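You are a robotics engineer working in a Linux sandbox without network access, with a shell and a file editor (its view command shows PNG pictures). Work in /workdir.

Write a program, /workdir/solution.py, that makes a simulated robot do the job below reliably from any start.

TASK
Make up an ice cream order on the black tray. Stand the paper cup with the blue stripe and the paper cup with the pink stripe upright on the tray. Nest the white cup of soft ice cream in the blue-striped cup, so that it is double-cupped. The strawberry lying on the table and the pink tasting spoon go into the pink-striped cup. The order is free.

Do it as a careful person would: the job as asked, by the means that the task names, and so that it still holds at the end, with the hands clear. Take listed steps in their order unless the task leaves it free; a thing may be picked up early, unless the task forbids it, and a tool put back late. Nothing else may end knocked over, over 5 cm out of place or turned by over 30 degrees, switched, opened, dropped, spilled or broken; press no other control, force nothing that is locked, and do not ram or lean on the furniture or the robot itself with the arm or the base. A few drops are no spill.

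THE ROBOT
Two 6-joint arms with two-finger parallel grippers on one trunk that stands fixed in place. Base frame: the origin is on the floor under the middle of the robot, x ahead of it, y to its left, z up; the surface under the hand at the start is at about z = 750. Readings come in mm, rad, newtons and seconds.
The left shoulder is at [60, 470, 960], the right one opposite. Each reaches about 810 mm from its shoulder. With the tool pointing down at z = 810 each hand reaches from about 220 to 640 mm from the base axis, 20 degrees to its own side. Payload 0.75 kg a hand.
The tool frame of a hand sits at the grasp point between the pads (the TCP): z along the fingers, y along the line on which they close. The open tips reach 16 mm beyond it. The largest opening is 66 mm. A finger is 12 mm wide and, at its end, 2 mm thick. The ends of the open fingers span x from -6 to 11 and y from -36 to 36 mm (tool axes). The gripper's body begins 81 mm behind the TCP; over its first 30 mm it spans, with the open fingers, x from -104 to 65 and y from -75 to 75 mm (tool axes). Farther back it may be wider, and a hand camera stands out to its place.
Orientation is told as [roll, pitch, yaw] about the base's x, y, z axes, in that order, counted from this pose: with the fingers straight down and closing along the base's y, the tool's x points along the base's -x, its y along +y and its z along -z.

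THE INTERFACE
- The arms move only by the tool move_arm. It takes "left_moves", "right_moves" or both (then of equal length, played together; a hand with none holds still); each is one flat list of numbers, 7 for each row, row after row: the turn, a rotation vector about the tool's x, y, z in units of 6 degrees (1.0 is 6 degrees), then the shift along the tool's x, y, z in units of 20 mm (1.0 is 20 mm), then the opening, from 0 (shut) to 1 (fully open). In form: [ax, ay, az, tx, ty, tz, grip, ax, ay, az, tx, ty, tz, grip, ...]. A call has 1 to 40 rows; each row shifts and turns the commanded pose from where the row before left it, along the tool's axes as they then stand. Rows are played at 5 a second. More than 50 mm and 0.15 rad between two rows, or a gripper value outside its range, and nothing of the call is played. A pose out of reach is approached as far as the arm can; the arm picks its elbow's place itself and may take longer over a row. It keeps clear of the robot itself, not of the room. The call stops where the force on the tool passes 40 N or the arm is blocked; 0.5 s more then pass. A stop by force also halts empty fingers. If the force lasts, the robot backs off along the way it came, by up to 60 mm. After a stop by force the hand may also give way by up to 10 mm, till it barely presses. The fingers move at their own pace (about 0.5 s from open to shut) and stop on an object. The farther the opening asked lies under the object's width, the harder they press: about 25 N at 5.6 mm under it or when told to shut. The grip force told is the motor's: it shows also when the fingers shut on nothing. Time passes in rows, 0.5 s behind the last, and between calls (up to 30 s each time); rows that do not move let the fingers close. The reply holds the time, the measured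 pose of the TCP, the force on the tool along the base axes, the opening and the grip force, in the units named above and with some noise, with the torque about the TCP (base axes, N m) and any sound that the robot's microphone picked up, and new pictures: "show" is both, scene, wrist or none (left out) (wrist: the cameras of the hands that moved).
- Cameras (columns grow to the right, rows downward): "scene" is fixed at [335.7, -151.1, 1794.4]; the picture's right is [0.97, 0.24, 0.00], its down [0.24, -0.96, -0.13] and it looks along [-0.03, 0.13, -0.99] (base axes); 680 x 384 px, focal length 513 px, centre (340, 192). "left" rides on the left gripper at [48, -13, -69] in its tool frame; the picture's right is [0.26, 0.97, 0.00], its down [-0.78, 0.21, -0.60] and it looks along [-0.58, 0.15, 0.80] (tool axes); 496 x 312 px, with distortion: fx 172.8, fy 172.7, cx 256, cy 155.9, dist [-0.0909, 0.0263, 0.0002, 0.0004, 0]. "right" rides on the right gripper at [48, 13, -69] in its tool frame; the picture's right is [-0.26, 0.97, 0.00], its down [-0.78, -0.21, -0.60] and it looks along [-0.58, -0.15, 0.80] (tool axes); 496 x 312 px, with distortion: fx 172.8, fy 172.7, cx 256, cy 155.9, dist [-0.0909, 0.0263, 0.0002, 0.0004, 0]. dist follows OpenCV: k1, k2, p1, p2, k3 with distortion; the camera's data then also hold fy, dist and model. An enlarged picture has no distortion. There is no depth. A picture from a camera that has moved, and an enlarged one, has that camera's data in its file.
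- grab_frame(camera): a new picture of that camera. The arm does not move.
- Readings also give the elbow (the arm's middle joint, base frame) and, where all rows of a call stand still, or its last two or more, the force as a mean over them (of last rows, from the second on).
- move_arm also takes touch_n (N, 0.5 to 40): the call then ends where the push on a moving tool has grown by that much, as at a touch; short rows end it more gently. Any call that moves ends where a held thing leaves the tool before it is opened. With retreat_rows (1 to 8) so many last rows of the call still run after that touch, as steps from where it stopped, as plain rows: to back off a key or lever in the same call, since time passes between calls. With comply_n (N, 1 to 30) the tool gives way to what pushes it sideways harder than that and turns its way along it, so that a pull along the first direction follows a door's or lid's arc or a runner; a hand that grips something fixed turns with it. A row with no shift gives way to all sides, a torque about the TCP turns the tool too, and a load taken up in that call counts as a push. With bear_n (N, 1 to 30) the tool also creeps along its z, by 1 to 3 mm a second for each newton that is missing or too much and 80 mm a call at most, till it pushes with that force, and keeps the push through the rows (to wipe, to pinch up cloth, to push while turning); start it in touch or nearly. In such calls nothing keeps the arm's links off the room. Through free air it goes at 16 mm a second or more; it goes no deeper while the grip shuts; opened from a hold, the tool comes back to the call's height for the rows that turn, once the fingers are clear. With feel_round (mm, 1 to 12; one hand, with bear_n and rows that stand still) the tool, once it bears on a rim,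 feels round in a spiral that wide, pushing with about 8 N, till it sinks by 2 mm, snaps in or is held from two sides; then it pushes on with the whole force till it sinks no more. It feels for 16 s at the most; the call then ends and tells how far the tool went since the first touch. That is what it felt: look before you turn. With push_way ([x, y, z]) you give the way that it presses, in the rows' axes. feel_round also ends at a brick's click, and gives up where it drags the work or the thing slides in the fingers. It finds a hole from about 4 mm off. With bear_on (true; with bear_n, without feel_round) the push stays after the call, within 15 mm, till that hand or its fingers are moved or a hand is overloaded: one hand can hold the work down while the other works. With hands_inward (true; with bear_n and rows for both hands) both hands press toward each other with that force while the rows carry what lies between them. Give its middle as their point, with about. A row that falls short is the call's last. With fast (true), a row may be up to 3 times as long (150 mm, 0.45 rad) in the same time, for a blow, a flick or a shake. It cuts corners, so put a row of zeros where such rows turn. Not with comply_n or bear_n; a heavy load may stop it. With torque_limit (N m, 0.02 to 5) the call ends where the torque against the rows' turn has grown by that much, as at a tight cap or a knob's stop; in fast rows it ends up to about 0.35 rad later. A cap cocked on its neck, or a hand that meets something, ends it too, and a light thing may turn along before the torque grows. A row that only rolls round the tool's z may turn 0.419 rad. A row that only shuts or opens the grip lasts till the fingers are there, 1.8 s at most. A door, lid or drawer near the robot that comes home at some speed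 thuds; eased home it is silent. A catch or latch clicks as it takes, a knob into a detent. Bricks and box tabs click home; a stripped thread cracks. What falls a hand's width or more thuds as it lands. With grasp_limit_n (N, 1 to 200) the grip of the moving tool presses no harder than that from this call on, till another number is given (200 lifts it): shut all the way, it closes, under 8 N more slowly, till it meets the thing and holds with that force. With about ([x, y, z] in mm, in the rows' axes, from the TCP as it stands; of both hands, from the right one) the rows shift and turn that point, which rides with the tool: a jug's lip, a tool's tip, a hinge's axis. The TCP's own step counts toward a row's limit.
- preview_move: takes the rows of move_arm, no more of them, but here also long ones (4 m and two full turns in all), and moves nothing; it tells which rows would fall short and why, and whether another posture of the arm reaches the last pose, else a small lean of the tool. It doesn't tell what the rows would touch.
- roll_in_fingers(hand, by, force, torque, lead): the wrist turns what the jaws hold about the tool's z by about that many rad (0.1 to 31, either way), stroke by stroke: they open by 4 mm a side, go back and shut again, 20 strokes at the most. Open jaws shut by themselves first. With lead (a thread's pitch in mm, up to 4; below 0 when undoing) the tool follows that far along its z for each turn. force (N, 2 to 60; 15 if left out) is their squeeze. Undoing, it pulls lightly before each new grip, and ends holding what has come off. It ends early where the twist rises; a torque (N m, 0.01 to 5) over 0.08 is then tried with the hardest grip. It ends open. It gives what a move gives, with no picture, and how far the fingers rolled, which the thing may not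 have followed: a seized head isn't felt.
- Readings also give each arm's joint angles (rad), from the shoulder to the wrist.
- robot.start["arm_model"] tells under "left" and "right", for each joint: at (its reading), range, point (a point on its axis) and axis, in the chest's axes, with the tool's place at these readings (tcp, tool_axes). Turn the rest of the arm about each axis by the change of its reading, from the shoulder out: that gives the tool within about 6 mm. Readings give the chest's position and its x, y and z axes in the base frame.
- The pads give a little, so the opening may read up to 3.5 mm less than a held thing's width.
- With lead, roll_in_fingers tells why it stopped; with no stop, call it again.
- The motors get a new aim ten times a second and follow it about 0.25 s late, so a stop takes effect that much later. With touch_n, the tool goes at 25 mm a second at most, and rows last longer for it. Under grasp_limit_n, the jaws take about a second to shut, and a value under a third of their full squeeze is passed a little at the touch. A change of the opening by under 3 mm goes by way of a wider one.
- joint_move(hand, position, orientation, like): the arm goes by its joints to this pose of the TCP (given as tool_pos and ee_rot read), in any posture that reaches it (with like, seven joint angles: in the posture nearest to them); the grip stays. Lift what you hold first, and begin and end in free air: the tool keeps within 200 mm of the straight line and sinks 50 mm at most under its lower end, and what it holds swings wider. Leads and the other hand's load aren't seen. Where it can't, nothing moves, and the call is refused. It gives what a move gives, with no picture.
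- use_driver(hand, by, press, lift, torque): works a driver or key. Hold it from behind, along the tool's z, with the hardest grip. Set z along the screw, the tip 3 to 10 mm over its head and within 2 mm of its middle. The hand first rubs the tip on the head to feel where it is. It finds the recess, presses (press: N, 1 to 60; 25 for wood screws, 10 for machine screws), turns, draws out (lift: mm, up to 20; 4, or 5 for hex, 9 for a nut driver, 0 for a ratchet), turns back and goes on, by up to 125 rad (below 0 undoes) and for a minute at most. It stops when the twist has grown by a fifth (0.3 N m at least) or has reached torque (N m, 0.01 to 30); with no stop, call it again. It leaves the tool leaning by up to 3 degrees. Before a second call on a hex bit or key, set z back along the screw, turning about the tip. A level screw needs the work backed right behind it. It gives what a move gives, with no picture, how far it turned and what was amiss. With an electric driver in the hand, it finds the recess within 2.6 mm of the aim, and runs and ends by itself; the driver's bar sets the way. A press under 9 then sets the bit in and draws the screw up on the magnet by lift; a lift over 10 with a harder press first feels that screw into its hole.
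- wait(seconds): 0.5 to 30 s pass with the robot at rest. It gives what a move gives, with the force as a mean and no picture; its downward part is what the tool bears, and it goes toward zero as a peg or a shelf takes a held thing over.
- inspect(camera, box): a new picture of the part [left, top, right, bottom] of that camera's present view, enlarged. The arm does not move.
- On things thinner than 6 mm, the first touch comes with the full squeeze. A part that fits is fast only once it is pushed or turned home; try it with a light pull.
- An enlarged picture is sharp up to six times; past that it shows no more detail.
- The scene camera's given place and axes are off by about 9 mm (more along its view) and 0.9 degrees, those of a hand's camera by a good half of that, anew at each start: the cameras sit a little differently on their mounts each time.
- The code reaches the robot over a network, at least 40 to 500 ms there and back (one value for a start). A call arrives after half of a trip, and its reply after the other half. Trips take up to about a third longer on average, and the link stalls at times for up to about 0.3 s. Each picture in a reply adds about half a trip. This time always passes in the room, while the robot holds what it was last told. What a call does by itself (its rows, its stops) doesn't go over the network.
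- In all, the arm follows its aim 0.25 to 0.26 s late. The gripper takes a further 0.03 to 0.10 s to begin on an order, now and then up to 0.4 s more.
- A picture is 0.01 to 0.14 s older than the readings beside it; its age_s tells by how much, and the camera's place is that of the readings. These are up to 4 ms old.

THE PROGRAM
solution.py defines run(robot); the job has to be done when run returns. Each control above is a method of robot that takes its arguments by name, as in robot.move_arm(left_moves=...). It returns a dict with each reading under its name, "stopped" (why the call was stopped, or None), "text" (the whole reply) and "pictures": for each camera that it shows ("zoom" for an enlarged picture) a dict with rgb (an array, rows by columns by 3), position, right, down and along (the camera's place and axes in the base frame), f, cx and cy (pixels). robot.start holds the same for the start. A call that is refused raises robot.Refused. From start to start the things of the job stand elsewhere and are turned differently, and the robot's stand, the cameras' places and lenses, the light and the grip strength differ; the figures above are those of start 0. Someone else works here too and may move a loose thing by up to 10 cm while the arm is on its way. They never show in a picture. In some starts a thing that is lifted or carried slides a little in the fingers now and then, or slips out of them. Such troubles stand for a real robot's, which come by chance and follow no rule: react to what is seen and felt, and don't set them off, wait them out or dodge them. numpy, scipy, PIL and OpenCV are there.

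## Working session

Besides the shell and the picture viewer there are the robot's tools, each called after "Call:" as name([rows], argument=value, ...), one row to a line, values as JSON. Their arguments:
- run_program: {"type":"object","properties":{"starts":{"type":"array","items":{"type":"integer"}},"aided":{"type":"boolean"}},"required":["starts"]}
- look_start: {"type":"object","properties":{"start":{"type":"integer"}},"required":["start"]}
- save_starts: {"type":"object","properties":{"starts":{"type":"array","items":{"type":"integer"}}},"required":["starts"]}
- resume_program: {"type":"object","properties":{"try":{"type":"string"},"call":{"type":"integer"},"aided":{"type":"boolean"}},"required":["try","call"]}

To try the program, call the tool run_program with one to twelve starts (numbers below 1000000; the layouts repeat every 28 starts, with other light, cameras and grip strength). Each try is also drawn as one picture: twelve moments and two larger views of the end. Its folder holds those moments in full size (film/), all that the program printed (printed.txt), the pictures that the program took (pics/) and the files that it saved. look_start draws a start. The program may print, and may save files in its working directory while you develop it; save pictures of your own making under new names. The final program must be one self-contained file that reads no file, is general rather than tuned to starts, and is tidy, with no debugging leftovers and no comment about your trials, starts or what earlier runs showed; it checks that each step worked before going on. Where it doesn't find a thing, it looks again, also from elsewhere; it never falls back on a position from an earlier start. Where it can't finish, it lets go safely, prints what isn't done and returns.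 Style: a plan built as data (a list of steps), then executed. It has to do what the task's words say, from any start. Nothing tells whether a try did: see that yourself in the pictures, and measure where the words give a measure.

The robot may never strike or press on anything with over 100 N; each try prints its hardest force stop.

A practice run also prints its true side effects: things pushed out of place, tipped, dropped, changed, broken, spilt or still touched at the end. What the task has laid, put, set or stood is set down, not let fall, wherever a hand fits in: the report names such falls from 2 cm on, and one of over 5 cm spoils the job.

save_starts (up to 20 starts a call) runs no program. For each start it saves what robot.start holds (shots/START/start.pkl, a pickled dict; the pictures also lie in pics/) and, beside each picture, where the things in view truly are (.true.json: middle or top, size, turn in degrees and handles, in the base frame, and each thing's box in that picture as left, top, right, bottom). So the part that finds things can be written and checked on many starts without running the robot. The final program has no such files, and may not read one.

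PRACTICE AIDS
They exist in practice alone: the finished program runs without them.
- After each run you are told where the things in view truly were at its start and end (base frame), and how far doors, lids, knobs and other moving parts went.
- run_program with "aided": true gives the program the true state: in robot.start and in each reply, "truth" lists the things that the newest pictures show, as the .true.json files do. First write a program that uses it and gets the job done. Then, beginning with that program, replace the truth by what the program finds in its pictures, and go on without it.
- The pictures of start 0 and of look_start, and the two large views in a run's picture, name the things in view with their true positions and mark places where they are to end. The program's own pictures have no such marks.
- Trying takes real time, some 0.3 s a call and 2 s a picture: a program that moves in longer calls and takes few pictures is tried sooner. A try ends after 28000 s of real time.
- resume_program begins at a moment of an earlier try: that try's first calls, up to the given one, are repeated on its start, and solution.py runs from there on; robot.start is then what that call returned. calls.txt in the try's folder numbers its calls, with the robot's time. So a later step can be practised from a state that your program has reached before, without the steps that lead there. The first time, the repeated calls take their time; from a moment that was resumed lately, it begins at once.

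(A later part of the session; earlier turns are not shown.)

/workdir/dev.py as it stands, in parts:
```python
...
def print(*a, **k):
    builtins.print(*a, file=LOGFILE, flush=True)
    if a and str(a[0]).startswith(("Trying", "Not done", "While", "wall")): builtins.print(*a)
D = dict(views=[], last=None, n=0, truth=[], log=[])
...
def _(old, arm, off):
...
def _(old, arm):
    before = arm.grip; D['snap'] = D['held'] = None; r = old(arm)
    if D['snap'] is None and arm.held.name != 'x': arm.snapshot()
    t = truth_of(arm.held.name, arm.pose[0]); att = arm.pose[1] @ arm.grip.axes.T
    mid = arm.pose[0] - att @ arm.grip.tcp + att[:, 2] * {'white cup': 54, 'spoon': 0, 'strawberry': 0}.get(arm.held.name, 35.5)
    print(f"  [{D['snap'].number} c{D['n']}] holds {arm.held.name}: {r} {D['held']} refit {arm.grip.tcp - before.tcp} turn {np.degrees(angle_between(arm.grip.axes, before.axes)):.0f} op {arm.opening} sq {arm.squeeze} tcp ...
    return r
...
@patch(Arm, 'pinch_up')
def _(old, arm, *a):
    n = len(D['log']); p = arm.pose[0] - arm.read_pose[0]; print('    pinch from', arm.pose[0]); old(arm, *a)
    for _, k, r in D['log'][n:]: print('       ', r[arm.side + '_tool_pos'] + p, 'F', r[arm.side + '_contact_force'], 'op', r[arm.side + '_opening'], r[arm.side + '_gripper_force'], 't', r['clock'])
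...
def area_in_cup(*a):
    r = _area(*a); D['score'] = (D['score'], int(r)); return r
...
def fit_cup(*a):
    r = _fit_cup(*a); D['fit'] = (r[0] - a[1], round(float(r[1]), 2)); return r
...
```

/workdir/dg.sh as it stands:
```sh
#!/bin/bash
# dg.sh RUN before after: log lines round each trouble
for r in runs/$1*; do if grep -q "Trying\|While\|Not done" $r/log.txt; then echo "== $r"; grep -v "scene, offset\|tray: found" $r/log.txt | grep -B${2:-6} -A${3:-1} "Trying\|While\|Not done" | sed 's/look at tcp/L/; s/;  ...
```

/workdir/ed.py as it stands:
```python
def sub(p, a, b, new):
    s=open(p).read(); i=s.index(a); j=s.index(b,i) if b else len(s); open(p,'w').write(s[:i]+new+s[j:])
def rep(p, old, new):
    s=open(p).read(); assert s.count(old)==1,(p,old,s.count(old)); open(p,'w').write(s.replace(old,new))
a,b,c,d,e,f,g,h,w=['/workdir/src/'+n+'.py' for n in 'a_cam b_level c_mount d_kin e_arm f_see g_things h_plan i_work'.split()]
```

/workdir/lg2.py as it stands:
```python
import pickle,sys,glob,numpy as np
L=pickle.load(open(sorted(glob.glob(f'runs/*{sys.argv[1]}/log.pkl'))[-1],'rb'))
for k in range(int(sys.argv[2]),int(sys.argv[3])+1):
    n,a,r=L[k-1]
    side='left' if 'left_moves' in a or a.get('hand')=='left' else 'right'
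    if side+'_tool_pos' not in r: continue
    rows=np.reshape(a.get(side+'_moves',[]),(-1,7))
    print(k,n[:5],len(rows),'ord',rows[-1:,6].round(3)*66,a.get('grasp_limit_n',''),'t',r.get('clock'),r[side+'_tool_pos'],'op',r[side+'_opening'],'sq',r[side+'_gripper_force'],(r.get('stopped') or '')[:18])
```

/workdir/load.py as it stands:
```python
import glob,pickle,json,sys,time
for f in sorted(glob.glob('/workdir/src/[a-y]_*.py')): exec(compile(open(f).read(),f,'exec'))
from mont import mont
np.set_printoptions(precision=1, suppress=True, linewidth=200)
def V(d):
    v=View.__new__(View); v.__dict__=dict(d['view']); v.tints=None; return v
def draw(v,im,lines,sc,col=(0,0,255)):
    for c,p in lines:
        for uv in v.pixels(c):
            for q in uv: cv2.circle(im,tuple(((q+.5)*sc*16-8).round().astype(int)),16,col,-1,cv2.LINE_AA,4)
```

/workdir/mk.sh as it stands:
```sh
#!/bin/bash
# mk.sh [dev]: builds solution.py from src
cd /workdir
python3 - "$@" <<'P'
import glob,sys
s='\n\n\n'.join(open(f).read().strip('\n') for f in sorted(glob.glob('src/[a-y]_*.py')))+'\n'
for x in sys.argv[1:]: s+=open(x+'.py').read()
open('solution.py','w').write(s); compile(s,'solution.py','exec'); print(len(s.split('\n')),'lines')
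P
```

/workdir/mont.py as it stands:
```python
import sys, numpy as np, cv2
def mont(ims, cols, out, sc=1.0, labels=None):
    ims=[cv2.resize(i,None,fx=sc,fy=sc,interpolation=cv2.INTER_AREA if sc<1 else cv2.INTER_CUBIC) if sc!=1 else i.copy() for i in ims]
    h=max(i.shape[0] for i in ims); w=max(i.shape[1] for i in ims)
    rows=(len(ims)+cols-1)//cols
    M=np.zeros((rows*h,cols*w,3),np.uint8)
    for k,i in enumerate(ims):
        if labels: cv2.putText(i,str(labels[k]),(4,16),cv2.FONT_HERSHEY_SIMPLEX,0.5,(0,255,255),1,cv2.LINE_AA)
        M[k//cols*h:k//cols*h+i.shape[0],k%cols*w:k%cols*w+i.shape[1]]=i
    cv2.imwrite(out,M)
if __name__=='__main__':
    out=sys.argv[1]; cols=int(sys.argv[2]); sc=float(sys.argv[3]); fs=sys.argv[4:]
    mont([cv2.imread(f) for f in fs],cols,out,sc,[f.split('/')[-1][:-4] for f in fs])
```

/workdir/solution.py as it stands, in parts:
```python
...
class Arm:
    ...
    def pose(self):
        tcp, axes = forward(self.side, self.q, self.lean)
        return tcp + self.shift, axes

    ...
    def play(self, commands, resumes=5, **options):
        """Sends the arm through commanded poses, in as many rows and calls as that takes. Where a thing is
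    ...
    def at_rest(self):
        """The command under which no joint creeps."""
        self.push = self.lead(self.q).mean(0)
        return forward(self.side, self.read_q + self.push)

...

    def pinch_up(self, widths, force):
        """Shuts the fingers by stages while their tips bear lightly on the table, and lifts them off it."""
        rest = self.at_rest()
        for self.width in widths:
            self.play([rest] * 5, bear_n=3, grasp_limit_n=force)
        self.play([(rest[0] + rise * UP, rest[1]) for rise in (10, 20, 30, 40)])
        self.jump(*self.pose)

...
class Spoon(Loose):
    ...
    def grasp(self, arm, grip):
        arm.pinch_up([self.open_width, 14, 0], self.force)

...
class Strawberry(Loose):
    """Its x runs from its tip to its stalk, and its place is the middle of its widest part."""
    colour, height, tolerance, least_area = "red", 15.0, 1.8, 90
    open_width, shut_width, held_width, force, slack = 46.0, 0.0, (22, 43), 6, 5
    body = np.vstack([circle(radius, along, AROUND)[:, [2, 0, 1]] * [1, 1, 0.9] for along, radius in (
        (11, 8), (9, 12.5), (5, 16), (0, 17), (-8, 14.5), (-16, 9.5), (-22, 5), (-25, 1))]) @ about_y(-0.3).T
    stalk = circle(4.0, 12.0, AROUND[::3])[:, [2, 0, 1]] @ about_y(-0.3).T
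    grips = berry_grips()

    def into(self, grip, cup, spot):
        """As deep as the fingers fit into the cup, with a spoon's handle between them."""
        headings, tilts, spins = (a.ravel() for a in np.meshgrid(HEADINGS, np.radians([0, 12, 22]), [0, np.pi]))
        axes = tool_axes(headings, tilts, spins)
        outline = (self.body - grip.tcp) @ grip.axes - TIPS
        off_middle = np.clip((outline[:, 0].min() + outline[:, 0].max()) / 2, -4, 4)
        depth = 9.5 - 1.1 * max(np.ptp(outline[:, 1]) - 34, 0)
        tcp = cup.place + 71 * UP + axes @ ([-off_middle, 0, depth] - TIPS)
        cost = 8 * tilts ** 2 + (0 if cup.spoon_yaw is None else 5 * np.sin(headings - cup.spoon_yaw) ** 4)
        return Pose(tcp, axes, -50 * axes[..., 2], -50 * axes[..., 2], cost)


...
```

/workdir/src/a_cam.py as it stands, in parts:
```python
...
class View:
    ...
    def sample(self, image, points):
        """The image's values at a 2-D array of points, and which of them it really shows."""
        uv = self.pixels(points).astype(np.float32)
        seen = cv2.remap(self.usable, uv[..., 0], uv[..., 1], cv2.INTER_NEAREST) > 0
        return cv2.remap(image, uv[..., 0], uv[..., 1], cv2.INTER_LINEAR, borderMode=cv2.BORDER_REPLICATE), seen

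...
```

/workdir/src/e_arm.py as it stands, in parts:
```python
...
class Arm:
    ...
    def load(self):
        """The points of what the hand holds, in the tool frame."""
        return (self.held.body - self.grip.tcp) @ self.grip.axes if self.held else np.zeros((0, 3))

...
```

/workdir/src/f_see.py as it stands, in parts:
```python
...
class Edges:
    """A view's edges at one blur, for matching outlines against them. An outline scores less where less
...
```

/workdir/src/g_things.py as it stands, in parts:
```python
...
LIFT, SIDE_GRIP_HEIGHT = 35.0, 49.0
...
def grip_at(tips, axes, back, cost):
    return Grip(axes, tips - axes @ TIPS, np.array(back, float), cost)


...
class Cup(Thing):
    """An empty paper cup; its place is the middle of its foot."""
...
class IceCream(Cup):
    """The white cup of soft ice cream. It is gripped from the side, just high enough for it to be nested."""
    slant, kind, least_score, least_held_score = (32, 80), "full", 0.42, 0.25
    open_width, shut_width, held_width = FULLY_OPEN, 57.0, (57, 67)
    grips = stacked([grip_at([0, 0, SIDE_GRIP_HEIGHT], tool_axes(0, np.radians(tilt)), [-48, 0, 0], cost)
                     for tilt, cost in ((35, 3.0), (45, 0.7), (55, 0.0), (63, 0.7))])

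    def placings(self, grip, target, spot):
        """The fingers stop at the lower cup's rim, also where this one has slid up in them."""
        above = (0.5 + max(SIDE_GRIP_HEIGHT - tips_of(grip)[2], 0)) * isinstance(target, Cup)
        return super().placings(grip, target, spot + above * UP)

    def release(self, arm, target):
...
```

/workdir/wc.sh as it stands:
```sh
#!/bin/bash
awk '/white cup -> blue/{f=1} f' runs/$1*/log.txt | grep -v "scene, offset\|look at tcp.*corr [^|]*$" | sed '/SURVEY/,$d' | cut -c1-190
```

Call:
resume_program(try="036_start252", call=116, aided=true)

```text
start 252: the program ran to its end; ended at 555 s after 124 calls; force stops 0; side effects: none; picture: runs/041_start252/film.png
truly, at the start (base frame, mm): blue striped paper cup middle [314.0, -99.0, 786.0], turned -132.0 degrees; serving tray middle [547.0, -141.0, 758.0], turned 96.0 degrees; small white ice cream cup middle [282.0, -239.0, 804.0], turned 174.0 degrees; pink striped paper cup middle [261.0, 171.0, 786.0], turned -129.0 degrees; strawberry middle [480.0, 166.0, 765.0], turned -82.0 degrees; tasting spoon middle [321.0, 49.0, 752.0], turned 100.0 degrees; marker pen middle [450.0, -320.0, 759.0], turned -85.0 degrees; data lead plug middle [528.0, -365.0, 753.0], turned -165.0 degrees; tasting spoon middle [571.0, 403.0, 752.0], turned -89.0 degrees
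truly, at the end (base frame, mm): blue striped paper cup middle [464.0, -118.0, 790.0], turned -61.0 degrees; serving tray middle [547.0, -141.0, 758.0], turned 96.0 degrees; small white ice cream cup middle [464.0, -118.0, 834.0], turned -132.0 degrees; pink striped paper cup middle [583.0, -165.0, 790.0], turned 172.0 degrees; strawberry middle [577.0, -167.0, 776.0], turned -58.0 degrees; tasting spoon middle [562.0, -153.0, 810.0], turned 15.0 degrees; paper cup middle [455.0, 540.0, 786.0], turned -40.0 degrees; sundae bowl middle [240.0, -670.0, 773.0], turned -90.0 degrees; paper cup middle [460.0, 640.0, 786.0], turned -90.0 degrees; marker pen middle [450.0, -320.0, 759.0], turned -85.0 degrees; green striped paper cup middle [565.0, 540.0, 786.0], turned 160.0 degrees; kitchen scale tare button middle [414.0, -745.0, 769.0], slid to -0.0 (shut 0.0, open 2.0); data lead plug middle [556.0, -552.0, 753.0], turned -140.0 degrees; kitchen scale middle [500.0, -690.0, 759.0], turned -90.0 degrees; data lead plug middle [528.0, -365.0, 753.0], turned -165.0 degrees; paper cup middle [570.0, 640.0, 786.0], turned 110.0 degrees
truly, parts that move: kitchen scale tare button slides from 0 (shut) to 2 (open) mm: -0 at the start, -0 to -0 on the way, -0 at the end
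Trying again: the white cup isn't in the right hand.
wall 469 calls 122
```

```bash
cd /workdir; ./wc.sh 041
```

```text
STEP right white cup -> blue cup [ 0.  0. 26.] (call 16, t 312.6)
      white cup: found [0.47] [ 279.7 -241.9  750. ] in table  moved 2.8 err [-2.3 -2.9]
      in place white cup: True (array([ 1.1, -1.5,  1.3]), 0.82) [-1.1 -4.4]
    c24 fingers 57: opening 62.2 squeeze 10.2 tcp [ 280.6 -230.5  810.2] tilt 55 stretch 471
  [10 c26] holds white cup: True s0.44 d[-0.  -0.5  1.9] r[-2. -2.] refit [0. 0. 0.] turn 0 op 62.2 sq 9.9 tcp [ 279.6 -228.2  846.4] model-true [-1.4 -4.6 -1.2] tilt 1 vs 0
    c28 fingers 58: opening 59.6 squeeze 7.6 tcp [ 278.4 -227.2  846.6] tilt 54 stretch 470
    c30 fingers 66: opening 66.0 squeeze 0.2 tcp [ 278.1 -227.2  846.4] tilt 54 stretch 470
   open {'name': 'small white ice cream cup', 'centre': [279.0, -236.0, 804.0], 'size': [69.0, 69.0, 108.0], 'yaw': 170.0, 'tilt': 0, 'foot_top_z': [750.0, 858.0]}
    c33 fingers 57: opening 57.0 squeeze 0.3 tcp [ 277.9 -227.2  846.4] tilt 54 stretch 469
  [12 c34] holds white cup: False None refit [0. 0. 0.] turn 0 op 57.0 sq 0.3 tcp [ 277.9 -227.2  846.4] model-true [-1.2 -5.6 35.6] tilt 0 vs 1
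Trying again: the white cup isn't in the right hand.
  [13 c35] holds white cup: False None refit [0. 0. 0.] turn 0 op 57.0 sq 0.3 tcp [ 277.9 -227.2  846.4] model-true [-1.2 -5.6 35.6] tilt 0 vs 1
    c37 fingers 66: opening 66.1 squeeze 0.1 tcp [ 277.8 -227.1  846.4] tilt 54 stretch 469
```

```bash
cd /workdir; grep "release fit" runs/041*/log.txt | cut -c1-170; echo "0,0.5,5" > variant.txt
```

```text
      [35 c92] release fit 0.82 d [-3.1  1.4  0.7] at [ 463.5 -117.5  754.7] tcp [ 441.4 -106.9  848.3] sq 0.0 ([464.0, -118.0, 834.0], 0)
      [35 c92] release fit 0.46 d [3.6 5.  0.7] at [ 457.1 -108.7  754.7] tcp [ 441.4 -106.9  848.3] sq 0.0 ([464.0, -118.0, 834.0], 0)
```

Call:
resume_program(try="036_start252", call=116, aided=true)

```text
start 252: the program ran to its end; ended at 484 s after 99 calls; force stops 0; side effects: none; picture: runs/042_start252/film.png
truly, at the start (base frame, mm): blue striped paper cup middle [314.0, -99.0, 786.0], turned -132.0 degrees; serving tray middle [547.0, -141.0, 758.0], turned 96.0 degrees; small white ice cream cup middle [282.0, -239.0, 804.0], turned 174.0 degrees; pink striped paper cup middle [261.0, 171.0, 786.0], turned -129.0 degrees; strawberry middle [480.0, 166.0, 765.0], turned -82.0 degrees; tasting spoon middle [321.0, 49.0, 752.0], turned 100.0 degrees; marker pen middle [450.0, -320.0, 759.0], turned -85.0 degrees; data lead plug middle [528.0, -365.0, 753.0], turned -165.0 degrees; tasting spoon middle [571.0, 403.0, 752.0], turned -89.0 degrees
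truly, at the end (base frame, mm): blue striped paper cup middle [465.0, -124.0, 790.0], turned -52.0 degrees; serving tray middle [547.0, -141.0, 758.0], turned 96.0 degrees; small white ice cream cup middle [465.0, -124.0, 830.0], turned 98.0 degrees; pink striped paper cup middle [583.0, -165.0, 790.0], turned 172.0 degrees; strawberry middle [577.0, -167.0, 776.0], turned -58.0 degrees; tasting spoon middle [562.0, -153.0, 810.0], turned 15.0 degrees; paper cup middle [455.0, 540.0, 786.0], turned -40.0 degrees; sundae bowl middle [240.0, -670.0, 773.0], turned -90.0 degrees; paper cup middle [460.0, 640.0, 786.0], turned -90.0 degrees; marker pen middle [450.0, -320.0, 759.0], turned -85.0 degrees; green striped paper cup middle [565.0, 540.0, 786.0], turned 160.0 degrees; kitchen scale tare button middle [414.0, -745.0, 769.0], slid to -0.0 (shut 0.0, open 2.0); data lead plug middle [556.0, -552.0, 753.0], turned -140.0 degrees; data lead plug middle [528.0, -365.0, 753.0], turned -165.0 degrees; kitchen scale middle [500.0, -690.0, 759.0], turned -90.0 degrees; paper cup middle [570.0, 640.0, 786.0], turned 110.0 degrees
truly, parts that move: kitchen scale tare button slides from 0 (shut) to 2 (open) mm: -0 at the start, -0 to -0 on the way, -0 at the end
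Trying again: the white cup isn't in the right hand.
wall 324 calls 97
```

```bash
cd /workdir; ./wc.sh 042; grep "release fit" runs/042*/log.txt | cut -c1-170
```

```text
STEP right white cup -> blue cup [ 0.  0. 26.] (call 16, t 312.5)
      white cup: found [0.46] [ 280.1 -242.5  750. ] in table  moved 2.9 err [-1.9 -3.5]
      in place white cup: True (array([ 1.1, -1.7,  1.3]), 0.83) [-0.8 -5.2]
    c25 fingers 57: opening 62.4 squeeze 9.7 tcp [ 281.  -233.9  809.9] tilt 55 stretch 469
  [10 c27] holds white cup: True s0.49 d[-0.6 -0.   0.9] r[-1.  0.] refit [0. 0. 0.] turn 0 op 62.4 sq 9.9 tcp [ 279.9 -233.   844.6] model-true [-1.1 -5.5 -0.9] tilt 0 vs 0
    c29 fingers 58: opening 59.9 squeeze 8.2 tcp [ 278.7 -231.5  845. ] tilt 55 stretch 468
    c31 fingers 66: opening 66.1 squeeze 0.1 tcp [ 278.4 -230.5  845.1] tilt 55 stretch 469
   open {'name': 'small white ice cream cup', 'centre': [280.0, -237.0, 804.0], 'size': [69.0, 69.0, 108.0], 'yaw': 170.0, 'tilt': 0, 'foot_top_z': [750.0, 858.0]}
    c34 fingers 57: opening 57.0 squeeze 0.1 tcp [ 278.1 -229.6  845.4] tilt 55 stretch 469
  [12 c35] holds white cup: False None refit [0. 0. 0.] turn 0 op 57.0 sq 0.1 tcp [ 278.1 -229.6  845.4] model-true [-2.  -5.  34.8] tilt 0 vs 0
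Trying again: the white cup isn't in the right hand.
  [13 c36] holds white cup: False None refit [0. 0. 0.] turn 0 op 57.0 sq 0.1 tcp [ 278.1 -229.6  845.4] model-true [-2.  -5.  34.8] tilt 0 vs 0
    c38 fingers 66: opening 65.8 squeeze 0.1 tcp [ 278.7 -228.4  845.8] tilt 54 stretch 470
      [29 c78] release fit 0.70 d [-2.9 -4.6  1.2] at [ 464.1 -125.2  755.2] tcp [ 457.3 -144.5  847.9] sq 0.1 ([465.0, -124.0, 830.0], 0)
      [29 c78] release fit 0.51 d [-0.7  5.   1.9] at [ 460.2 -128.4  755.9] tcp [ 457.3 -144.5  847.9] sq 0.1 ([465.0, -124.0, 830.0], 0)
```

```bash
cd /workdir; python3 - <<'P'
from ed import *
rep(g,'grip_at([0, 0, SIDE_GRIP_HEIGHT]','grip_at([-2.5, 0, SIDE_GRIP_HEIGHT]')
rep(g,'''It is gripped from the side, just high enough for it to be nested."""''','''It is gripped from the side, just high enough for it to be nested,
    and with the tips short of its widest part, so that the open fingers come away freely."""''')
P
echo "strawberry areas (in cup truly / not):"; cat runs/02[45]*/log.txt runs/03[56]*/log.txt | grep "strawberry: .*(\[.*\], [0-9]*)" | sed 's/.*strawberry: \(found\|NOT FOUND\) (.*\], \([0-9]*\)).* z \[\([0-9]*\).*/\2 \3/' | awk 'NF==2{k=($2>=752)?"in":"out"; a[k]=a[k]" "$1} END{for(k in a) print k, a[k]}' | python3 -c "
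import sys
for l in sys.stdin:
    k,*v=l.split(); print(k,len(v),sorted(map(int,v))[:60])"
./dg.sh 036_start245 9 1;  ./dg.sh 036_start254 7 1; ./dg.sh 036_start250 9 2 | head -14
```

```text
strawberry areas (in cup truly / not):
in 50 [0, 0, 0, 0, 0, 0, 61, 62, 62, 62, 63, 63, 63, 65, 115, 142, 187, 192, 199, 228, 228, 269, 290, 298, 309, 315, 316, 317, 340, 435, 440, 447, 450, 454, 456, 516, 530, 559, 568, 636, 637, 637, 662, 669, 679, 680, 699, 753, 776, 903]
out 68 [0, 0, 69, 99, 150, 174, 189, 199, 206, 209, 224, 227, 255, 269, 287, 315, 318, 321, 324, 326, 341, 352, 362, 369, 399, 423, 443, 449, 465, 471, 474, 477, 477, 482, 486, 491, 493, 496, 499, 504, 510, 514, 517, 519, 520, 522, 542, 544, 545, 548, 586, 597, 616, 624, 631, 645, 648, 665, 671, 672]
== runs/036_start245
      in place spoon: True None [7.1 1. ]
    c21 settle(1.5) [-1.3 -0.2 -1.7] -> [1.8 0.4 2.8]
    pinch from [ 358.9 -101.2  771.7]
        [361.4 -97.9 771.6] F [-3.7, -2.5, 4.4] op 25.8 0.1 t 58.9
        [361.9 -96.7 770.1] F [-2.4, -2.3, 9.3] op 14.1 0.7 t 60.7
        [361.4 -95.5 770. ] F [-0.4, 2.4, 10.0] op 0.0 7.4 t 62.9
        [ 356.3 -103.1  786.4] F [-0.1, -0.1, -8.7] op 0.0 7.3 t 64.3
        [ 356.1 -102.8  786.8] F [-1.6, -1.3, -1.0] op 0.0 7.4 t 65.2
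  [7 c28] holds spoon: False None op 0.0 sq 7.4 tcp [ 357.5 -101.2  804.9] model-true [ 1.4  1.4 41. ] tilt 0 vs 0
Trying again: the spoon isn't in the right hand.
  [8 c29] holds spoon: False None op 0.0 sq 7.4 tcp [ 357.5 -101.2  804.9] model-true [ 1.4  1.4 41. ] tilt 0 vs 0
== runs/036_start254
    c43 fingers 17: opening 17.1 squeeze 0.0 tcp [470.  231.4 843.9] tilt 67 stretch 501
  [16 c46] left L [470.8 234.9 918.6] corr [-0.2 -0.1 -0. ]
      spoon: NOT FOUND ([4.8], 0) true [425.0, 170.0, 752.0] tilt 179 z [748.0, 756.0]
  [17 c48] left L [480.5 238.3 945.4] corr [ 0.1 -0.   0.2]
      spoon: NOT FOUND ([4.99], 0) true [425.0, 170.0, 752.0] tilt 179 z [748.0, 756.0]
  [18 c50] left L [ 447.3  291.7 1023.3] corr [-0.2  0.3 -0.1]
      spoon: NOT FOUND ([1.14], 0) true [425.0, 170.0, 752.0] tilt 179 z [748.0, 756.0]
Trying again: the spoon didn't end up where it should.
SURVEY (call 51)
== runs/036_start250
      pink cup: found [0.87] [428.2 236.2 750. ] in table  moved 0.1 err [ 1.2 -4.8]
  [26 c82] left L [392.7 231.6 859.8] corr [-0.1 -0.1 -0.2]
      in place pink cup: True (array([-0.2, -0.9,  0.3]), 0.87) [ 0.9 -5.7]
    c85 fingers 0: opening 5.9 squeeze 12.9 tcp [394.6 228.9 819.3] tilt 39 stretch 478
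  [27 c87] holds pink cup: True s0.50 d[-0.7 -0.4 -1.6] r[0. 0.] op 5.9 sq 12.9 tcp [394.1 229.8 854.3] model-true [ 3.7 -4.2 -1.4] tilt 3 vs 0
      blue cup: found [0.76] [337.7 -52.7 750. ] in table  moved 0.1 err [0.7 0.3]
      white cup: found [0.46] [ 300.5 -246.6  750. ] in table  moved 0.2 err [ 1.5 -0.6]
   !! call 89 row 14 (left hand): the held thing left the tool
  [29 c91] holds pink cup: False None op 0.0 sq 16.2 tcp [491.1 138.9 855.8] model-true [ 42.4 -67.2  33.2] tilt 9 vs 0
Trying again: the pink cup slipped from the left hand.
  [30 c92] holds pink cup: False None op 0.0 sq 16.2 tcp [491.1 138.9 855.8] model-true [ 42.4 -67.2  33.2] tilt 9 vs 0
    c94 fingers 24: opening 24.0 squeeze 0.1 tcp [491.6 139.  857.1] tilt 40 stretch 508
--
```

```bash
cd /workdir; sed -n '/STEP left spoon/,/Trying/p' runs/036_start254/log.txt | head -32 | grep -v "scene, offset\|: found" | cut -c1-200; python3 lg2.py 036_start254 34 46; ls runs/036_start254
```

```text
STEP left spoon -> pink cup [0.5 0.9 0. ] (call 13, t 35.9)
    c16 fingers 26: opening 25.9 squeeze 0.1 tcp [ 302.3  500.2 1054.5] tilt 1 stretch 374
  [6 c18] left look at tcp [281.3 175.4 808.9] corr [ 0.5  0.5 -0.7]
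  [7 c20] left look at tcp [278.3 151.8 808.1] corr [-0.   0.1  0.1]
      in place spoon: True None [ 5.3 -3.9]
    pinch from [277.1 151.8 768.3]
        [278.  149.5 768.1] F [-2.0, 2.2, 4.7] op 25.9 0.2 t 59.9
        [277.8 149.7 767.3] F [-7.1, 11.8, 11.9] op 14.5 2.6 t 62.2
        [276.1 149.4 767.2] F [-2.6, 1.9, 8.2] op 3.8 16.7 t 65.2
        [274.2 153.9 792.8] F [-2.2, 2.5, -9.7] op 3.8 15.9 t 66.6
        [274.2 153.8 793.2] F [1.3, -0.7, -1.8] op 3.8 16.0 t 67.5
  [8 c28] holds spoon: True None refit [0. 0. 0.] turn 0 op 3.8 sq 15.8 tcp [277.3 152.  804.9] model-true [21.  77.1 -6.1] tilt 94 vs 0
  [10 c31] left look at tcp [383.9 204.2 888.4] corr [ 0.3  0.1 -0. ] | held spoon model-true [ 9.7 77.8 -5.5] tilt 93 op 4.0 sq 16.9
  [11 c33] holds spoon: True None refit [0. 0. 0.] turn 0 op 4.0 sq 16.6 tcp [470.2 233.3 920.5] model-true [ 20.1  18.4 -76. ] tilt 94 vs 67
  [12 c34] left look at tcp [469.8 233.9 919.9] NOT LEVELLED | held spoon model-true [ 19.8  18.  -76.6] tilt 94 op 4.0 sq 16.6
      in place pink cup: False (array([-7., -7.,  0.]), 0.0) [ 5.6 -4. ]
  [13 c36] left look at tcp [415.5 339.5 946.4] corr [ 0.4 -0.1 -0.3] | held spoon model-true [ 39.4  51.3 -48.8] tilt 94 op 4.0 sq 16.3
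  [14 c38] holds spoon: True None refit [0. 0. 0.] turn 0 op 4.0 sq 16.6 tcp [468.9 229.9 921.8] model-true [ 21.1  18.  -76.8] tilt 94 vs 67
  [15 c39] left look at tcp [469.  229.8 921.9] NOT LEVELLED | held spoon model-true [ 21.2  17.9 -76.7] tilt 94 op 4.0 sq 16.9
      in place pink cup: False (array([-7., -7.,  0.]), 0.0) [ 4.7 -5.6]
    c43 fingers 17: opening 17.1 squeeze 0.0 tcp [470.  231.4 843.9] tilt 67 stretch 501
  [16 c46] left look at tcp [470.8 234.9 918.6] corr [-0.2 -0.1 -0. ]
      spoon: NOT FOUND ([4.8], 0) true [425.0, 170.0, 752.0] tilt 179 z [748.0, 756.0]
  [17 c48] left look at tcp [480.5 238.3 945.4] corr [ 0.1 -0.   0.2]
34 move_ 1 ord [0.]  t 83.2 [460.1, 234.8, 910.8] op 4.0 sq 16.6 
35 move_ 12 ord [0.]  t 87.0 [408.3, 343.6, 941.2] op 4.0 sq 16.4 
36 move_ 1 ord [0.]  t 87.8 [408.4, 343.7, 941.1] op 4.0 sq 16.3 
37 move_ 13 ord [0.]  t 92.0 [459.1, 231.1, 913.1] op 4.0 sq 16.6 
39 move_ 1 ord [0.]  t 93.0 [459.2, 231.0, 913.2] op 4.0 sq 16.9 
40 move_ 9 ord [0.]  t 95.8 [460.5, 233.1, 835.1] op 4.0 sq 16.3 
41 move_ 1 ord [0.]  t 96.6 [459.4, 233.3, 835.4] op 4.0 sq 15.8 
42 move_ 1 ord [0.]  t 97.5 [459.3, 233.3, 835.4] op 4.0 sq 15.6 
43 move_ 5 ord [16.83]  t 99.3 [459.4, 233.6, 835.3] op 17.1 sq 0.0 
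44 move_ 4 ord [16.83]  t 100.7 [477.9, 264.4, 850.8] op 17.1 sq 0.0 
45 move_ 17 ord [16.83]  t 104.9 [466.3, 236.3, 917.0] op 17.1 sq 0.0 
46 move_ 1 ord [16.83]  t 105.7 [466.0, 236.5, 917.0] op 17.1 sq 0.1 
calls.txt
film.png
log.pkl
log.txt
printed.txt
solution.py
```

```bash
cd /workdir; grep "spoon: found" runs/036_start254/log.txt | head -4 | cut -c1-170; python3 - <<'P'
import pickle
L=pickle.load(open('/workdir/runs/036_start254/log.pkl','rb'))
for k in (18,20,28,29,31,33,39,46):
    print(k,[ (t['centre'],t['size'],t['yaw'],t['tilt'],t['foot_top_z']) for t in L[k-1][2].get('truth',[]) if t['name']=='tasting spoon' and t['centre'][0]<560])
P
grep -h "holds spoon: True" runs/02[45]*/log.txt runs/03[56]*/log.txt | sed 's/.*op \([0-9.]*\) sq.*model-true \(\[.*\]\) tilt \([0-9]*\) vs \([0-9]*\)/\1 \2 \3 \4/' | awk '$NF<5' | sort -n | tr '\n' ';' | sed 's/  */ /g'
```

```text
      spoon: found [0.21] [284.1 183.7 753. ] in table  err [ 6.1 -5.3] yaw err 0
      spoon: found [0.13] [283.3 185.1 753. ] in table  moved 1.6 err [ 5.3 -3.9] yaw err 0
      spoon: found [0.35] [431.1 164.2 753. ] in table  err [ 6.1 -5.8] yaw err 1 true [425.0, 170.0, 752.0] tilt 179 z [748.0, 756.0]
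      spoon: found [0.17] [431.1 166.8 753. ] in table  moved 2.6 err [ 6.1 -3.2] yaw err -0 true [425.0, 170.0, 752.0] tilt 179 z [748.0, 756.0]
18 [([278.0, 189.0, 752.0], [108.0, 25.0, 5.0], 80.0, 0, [750.0, 755.0])]
20 [([278.0, 189.0, 752.0], [108.0, 25.0, 5.0], 80.0, 0, [750.0, 755.0])]
28 [([262.0, 108.0, 799.0], [108.0, 25.0, 5.0], 77.0, 94, [784.0, 814.0])]
29 [([262.0, 108.0, 799.0], [108.0, 25.0, 5.0], 77.0, 94, [784.0, 814.0])]
31 [([375.0, 160.0, 882.0], [108.0, 25.0, 5.0], 86.0, 93, [867.0, 897.0])]
33 [([451.0, 217.0, 961.0], [108.0, 25.0, 5.0], 54.0, 94, [907.0, 1015.0])]
39 [([449.0, 214.0, 963.0], [108.0, 25.0, 5.0], 53.0, 94, [909.0, 1017.0])]
46 [([425.0, 170.0, 752.0], [108.0, 25.0, 5.0], 44.0, 179, [748.0, 756.0])]
3.8 [21. 77.1 -6.1] 94 0;7.5 [ 4.7 -13.2 1. ] 8 0;7.5 [ 1.7 -3.8 2.1] 1 0;7.5 [-3.3 -2.4 1.5] 1 0;7.6 [-4.6 -1.7 2.2] 0 0;7.7 [ 9.5 -12. 1.8] 0 0;7.7 [-3.6 -2. 3. ] 0 0;7.7 [-3.8 -8.8 3.8] 7 0;7.7 [6.5 7.9 2.8] 1 0;7.8 [ 3.8 11.9 2.1] 1 0;7.8 [-2.1 -3.9 2.8] 1 0;7.8 [-3.5 -4.1 0.9] 0 0;7.8 [-6.9 -5.2 3.3] 0 0;7.8 [0.7 2.7 2.7] 1 0;7.9 [ 3.1 -15.2 3.7] 7 0;7.9 [ 8.9 -11.7 2.5] 0 0;7.9 [ -0.8 -13.2 3. ] 1 0;7.9 [ -3.3 -13.4 1.8] 0 0;7.9 [ 1.5 -9.7 3. ] 1 0;7.9 [ 4.6 -5.4 3.5] 1 0;7.9 [ 4.7 -6.3 2.6] 0 0;7.9 [-0. -4.5 2.5] 6 0;7.9 [-1.4 -9.3 10.4] 12 0;7.9 [-2.7 0.3 4.4] 0 0;7.9 [-3.8 -6.2 4.2] 0 0;7.9 [-6.4 -5.9 0.6] 16 0;8.0 [ 1.7 -12.8 2. ] 0 0;8.0 [ 3. -16. 2.6] 0 0;8.0 [ 3.8 -10.6 2.6] 1 0;8.0 [ 5.9 -13.8 2.7] 0 0;8.0 [ 3. -5.8 2.7] 1 0;8.0 [ 4.9 -3.8 3.1] 179 0;8.0 [2.7 7.3 2.2] 1 0;8.1 [ 0.3 -5.7 1.7] 1 0;8.1 [-0.7 -7.6 1.4] 2 0;8.1 [-14.4 -5.9 3.7] 0 0;8.1 [-5. -1.8 1.4] 15 0;8.2 [ 7.4 -8.5 3.2] 7 0;8.2 [-1.2 -6.7 2.9] 7 0;8.2 [-3.2 -5.2 2.1] 10 0;8.3 [ 4.9 -4.7 2. ] 1 1;8.3 [-0.2 2.3 3.1] 0 0;8.3 [10.5 -3.1 3.6] 0 0;8.3 [2.8 6.5 3.8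] 0 0;8.4 [ 0.4 -7.9 1.5] 3 0;8.4 [ 8.1 -3.4 1.8] 1 0;8.5 [ 6.8 -11.4 1.2] 8 0;8.5 [-0.6 -7.5 3.3] 1 0;8.7 [ 9.2 -8.6 1.7] 2 0;
```

```bash
cd /workdir; ls runs/*/views.pkl | wc -l; cat > ar.py <<'P'
from load import *
res={True:[],False:[]}
for r in sorted(glob.glob('runs/0[23]*/views.pkl')):
    for d in pickle.load(open(r,'rb')):
        if 'snap' in d['name'] or 'scene' in d['name'] or d.get('held'): continue
        T=d['truth']; cup=[t for t in T if t['name']=='pink striped paper cup' and t['foot_top_z'][0]<756 and t['tilt']<3]
        if not cup: continue
        c=np.array([*cup[0]['centre'][:2],cup[0]['foot_top_z'][0]]); v=V(d); off=v.place-c
        if np.hypot(*off[:2])>0.5*off[2] or not v.sample(v.usable,(c+Cup.body)[None])[1].all(): continue
        inn=lambda n:any(t['name']==n and np.linalg.norm(t['centre'][:2]-c[:2])<32 for t in T)
        if not inn('tasting spoon'): continue
        f,s=fit_cup(Edges(v,0.9),c,'empty',4)
        res[inn('strawberry')].append((int(area_in_cup(v,f,'red')),'z' if 'zoom' in d['name'] else 'h'))
for k,x in res.items(): print(k,len(x),sorted(x)[:14] if k else sorted(x)[-14:])
P
python3 ar.py
```

```text
48
True 123 [(107, 'h'), (109, 'h'), (109, 'h'), (187, 'z'), (189, 'h'), (198, 'h'), (203, 'z'), (206, 'h'), (228, 'z'), (266, 'h'), (282, 'h'), (290, 'z'), (295, 'h'), (295, 'h')]
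False 21 [(0, 'h'), (0, 'h'), (0, 'h'), (0, 'h'), (0, 'h'), (0, 'h'), (0, 'h'), (0, 'h'), (0, 'h'), (0, 'h'), (0, 'h'), (0, 'h'), (0, 'h'), (0, 'h')]
```

```bash
cd /workdir; python3 - <<'P'
from ed import *
rep(e,'''    def pinch_up(self, widths, force):
        """Shuts the fingers by stages while their tips bear lightly on the table, and lifts them off it."""
        rest = self.at_rest()
        for self.width in widths:
            self.play([rest] * 5, bear_n=3, grasp_limit_n=force)
''','''    def pinch_up(self, widths, force, least_width):
        """Shuts the fingers by stages while their tips bear lightly on the table, and lifts them off it.
        A thing that they catch thinner than it should be has rolled over, and they leave it there."""
        rest = self.at_rest()
        for self.width in widths:
            self.play([rest] * 5, bear_n=3, grasp_limit_n=force)
        if self.opening < least_width:
            self.width = widths[0]
            self.play([rest] * 3)
''')
rep(g,'arm.pinch_up([self.open_width, 14, 0], self.force)','arm.pinch_up([self.open_width, 14, 0], self.force, least_width=6)')
rep(g,'"red", 15.0, 1.8, 90','"red", 15.0, 1.8, 35')
rep('dev.py','''def _(old, arm, *a):
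    n = len(D['log']); p = arm.pose[0] - arm.read_pose[0]; print('    pinch from', arm.pose[0]); old(arm, *a)''','''def _(old, arm, *a, **kw):
    n = len(D['log']); p = arm.pose[0] - arm.read_pose[0]; print('    pinch from', arm.pose[0]); old(arm, *a, **kw)''')
P
./mk.sh; python3 -m pyflakes solution.py 2>&1 | head; cp solution.py clean_v6.py; cp -r src src_v6
```

```text
1764 lines
python3.13: No module named pyflakes
```

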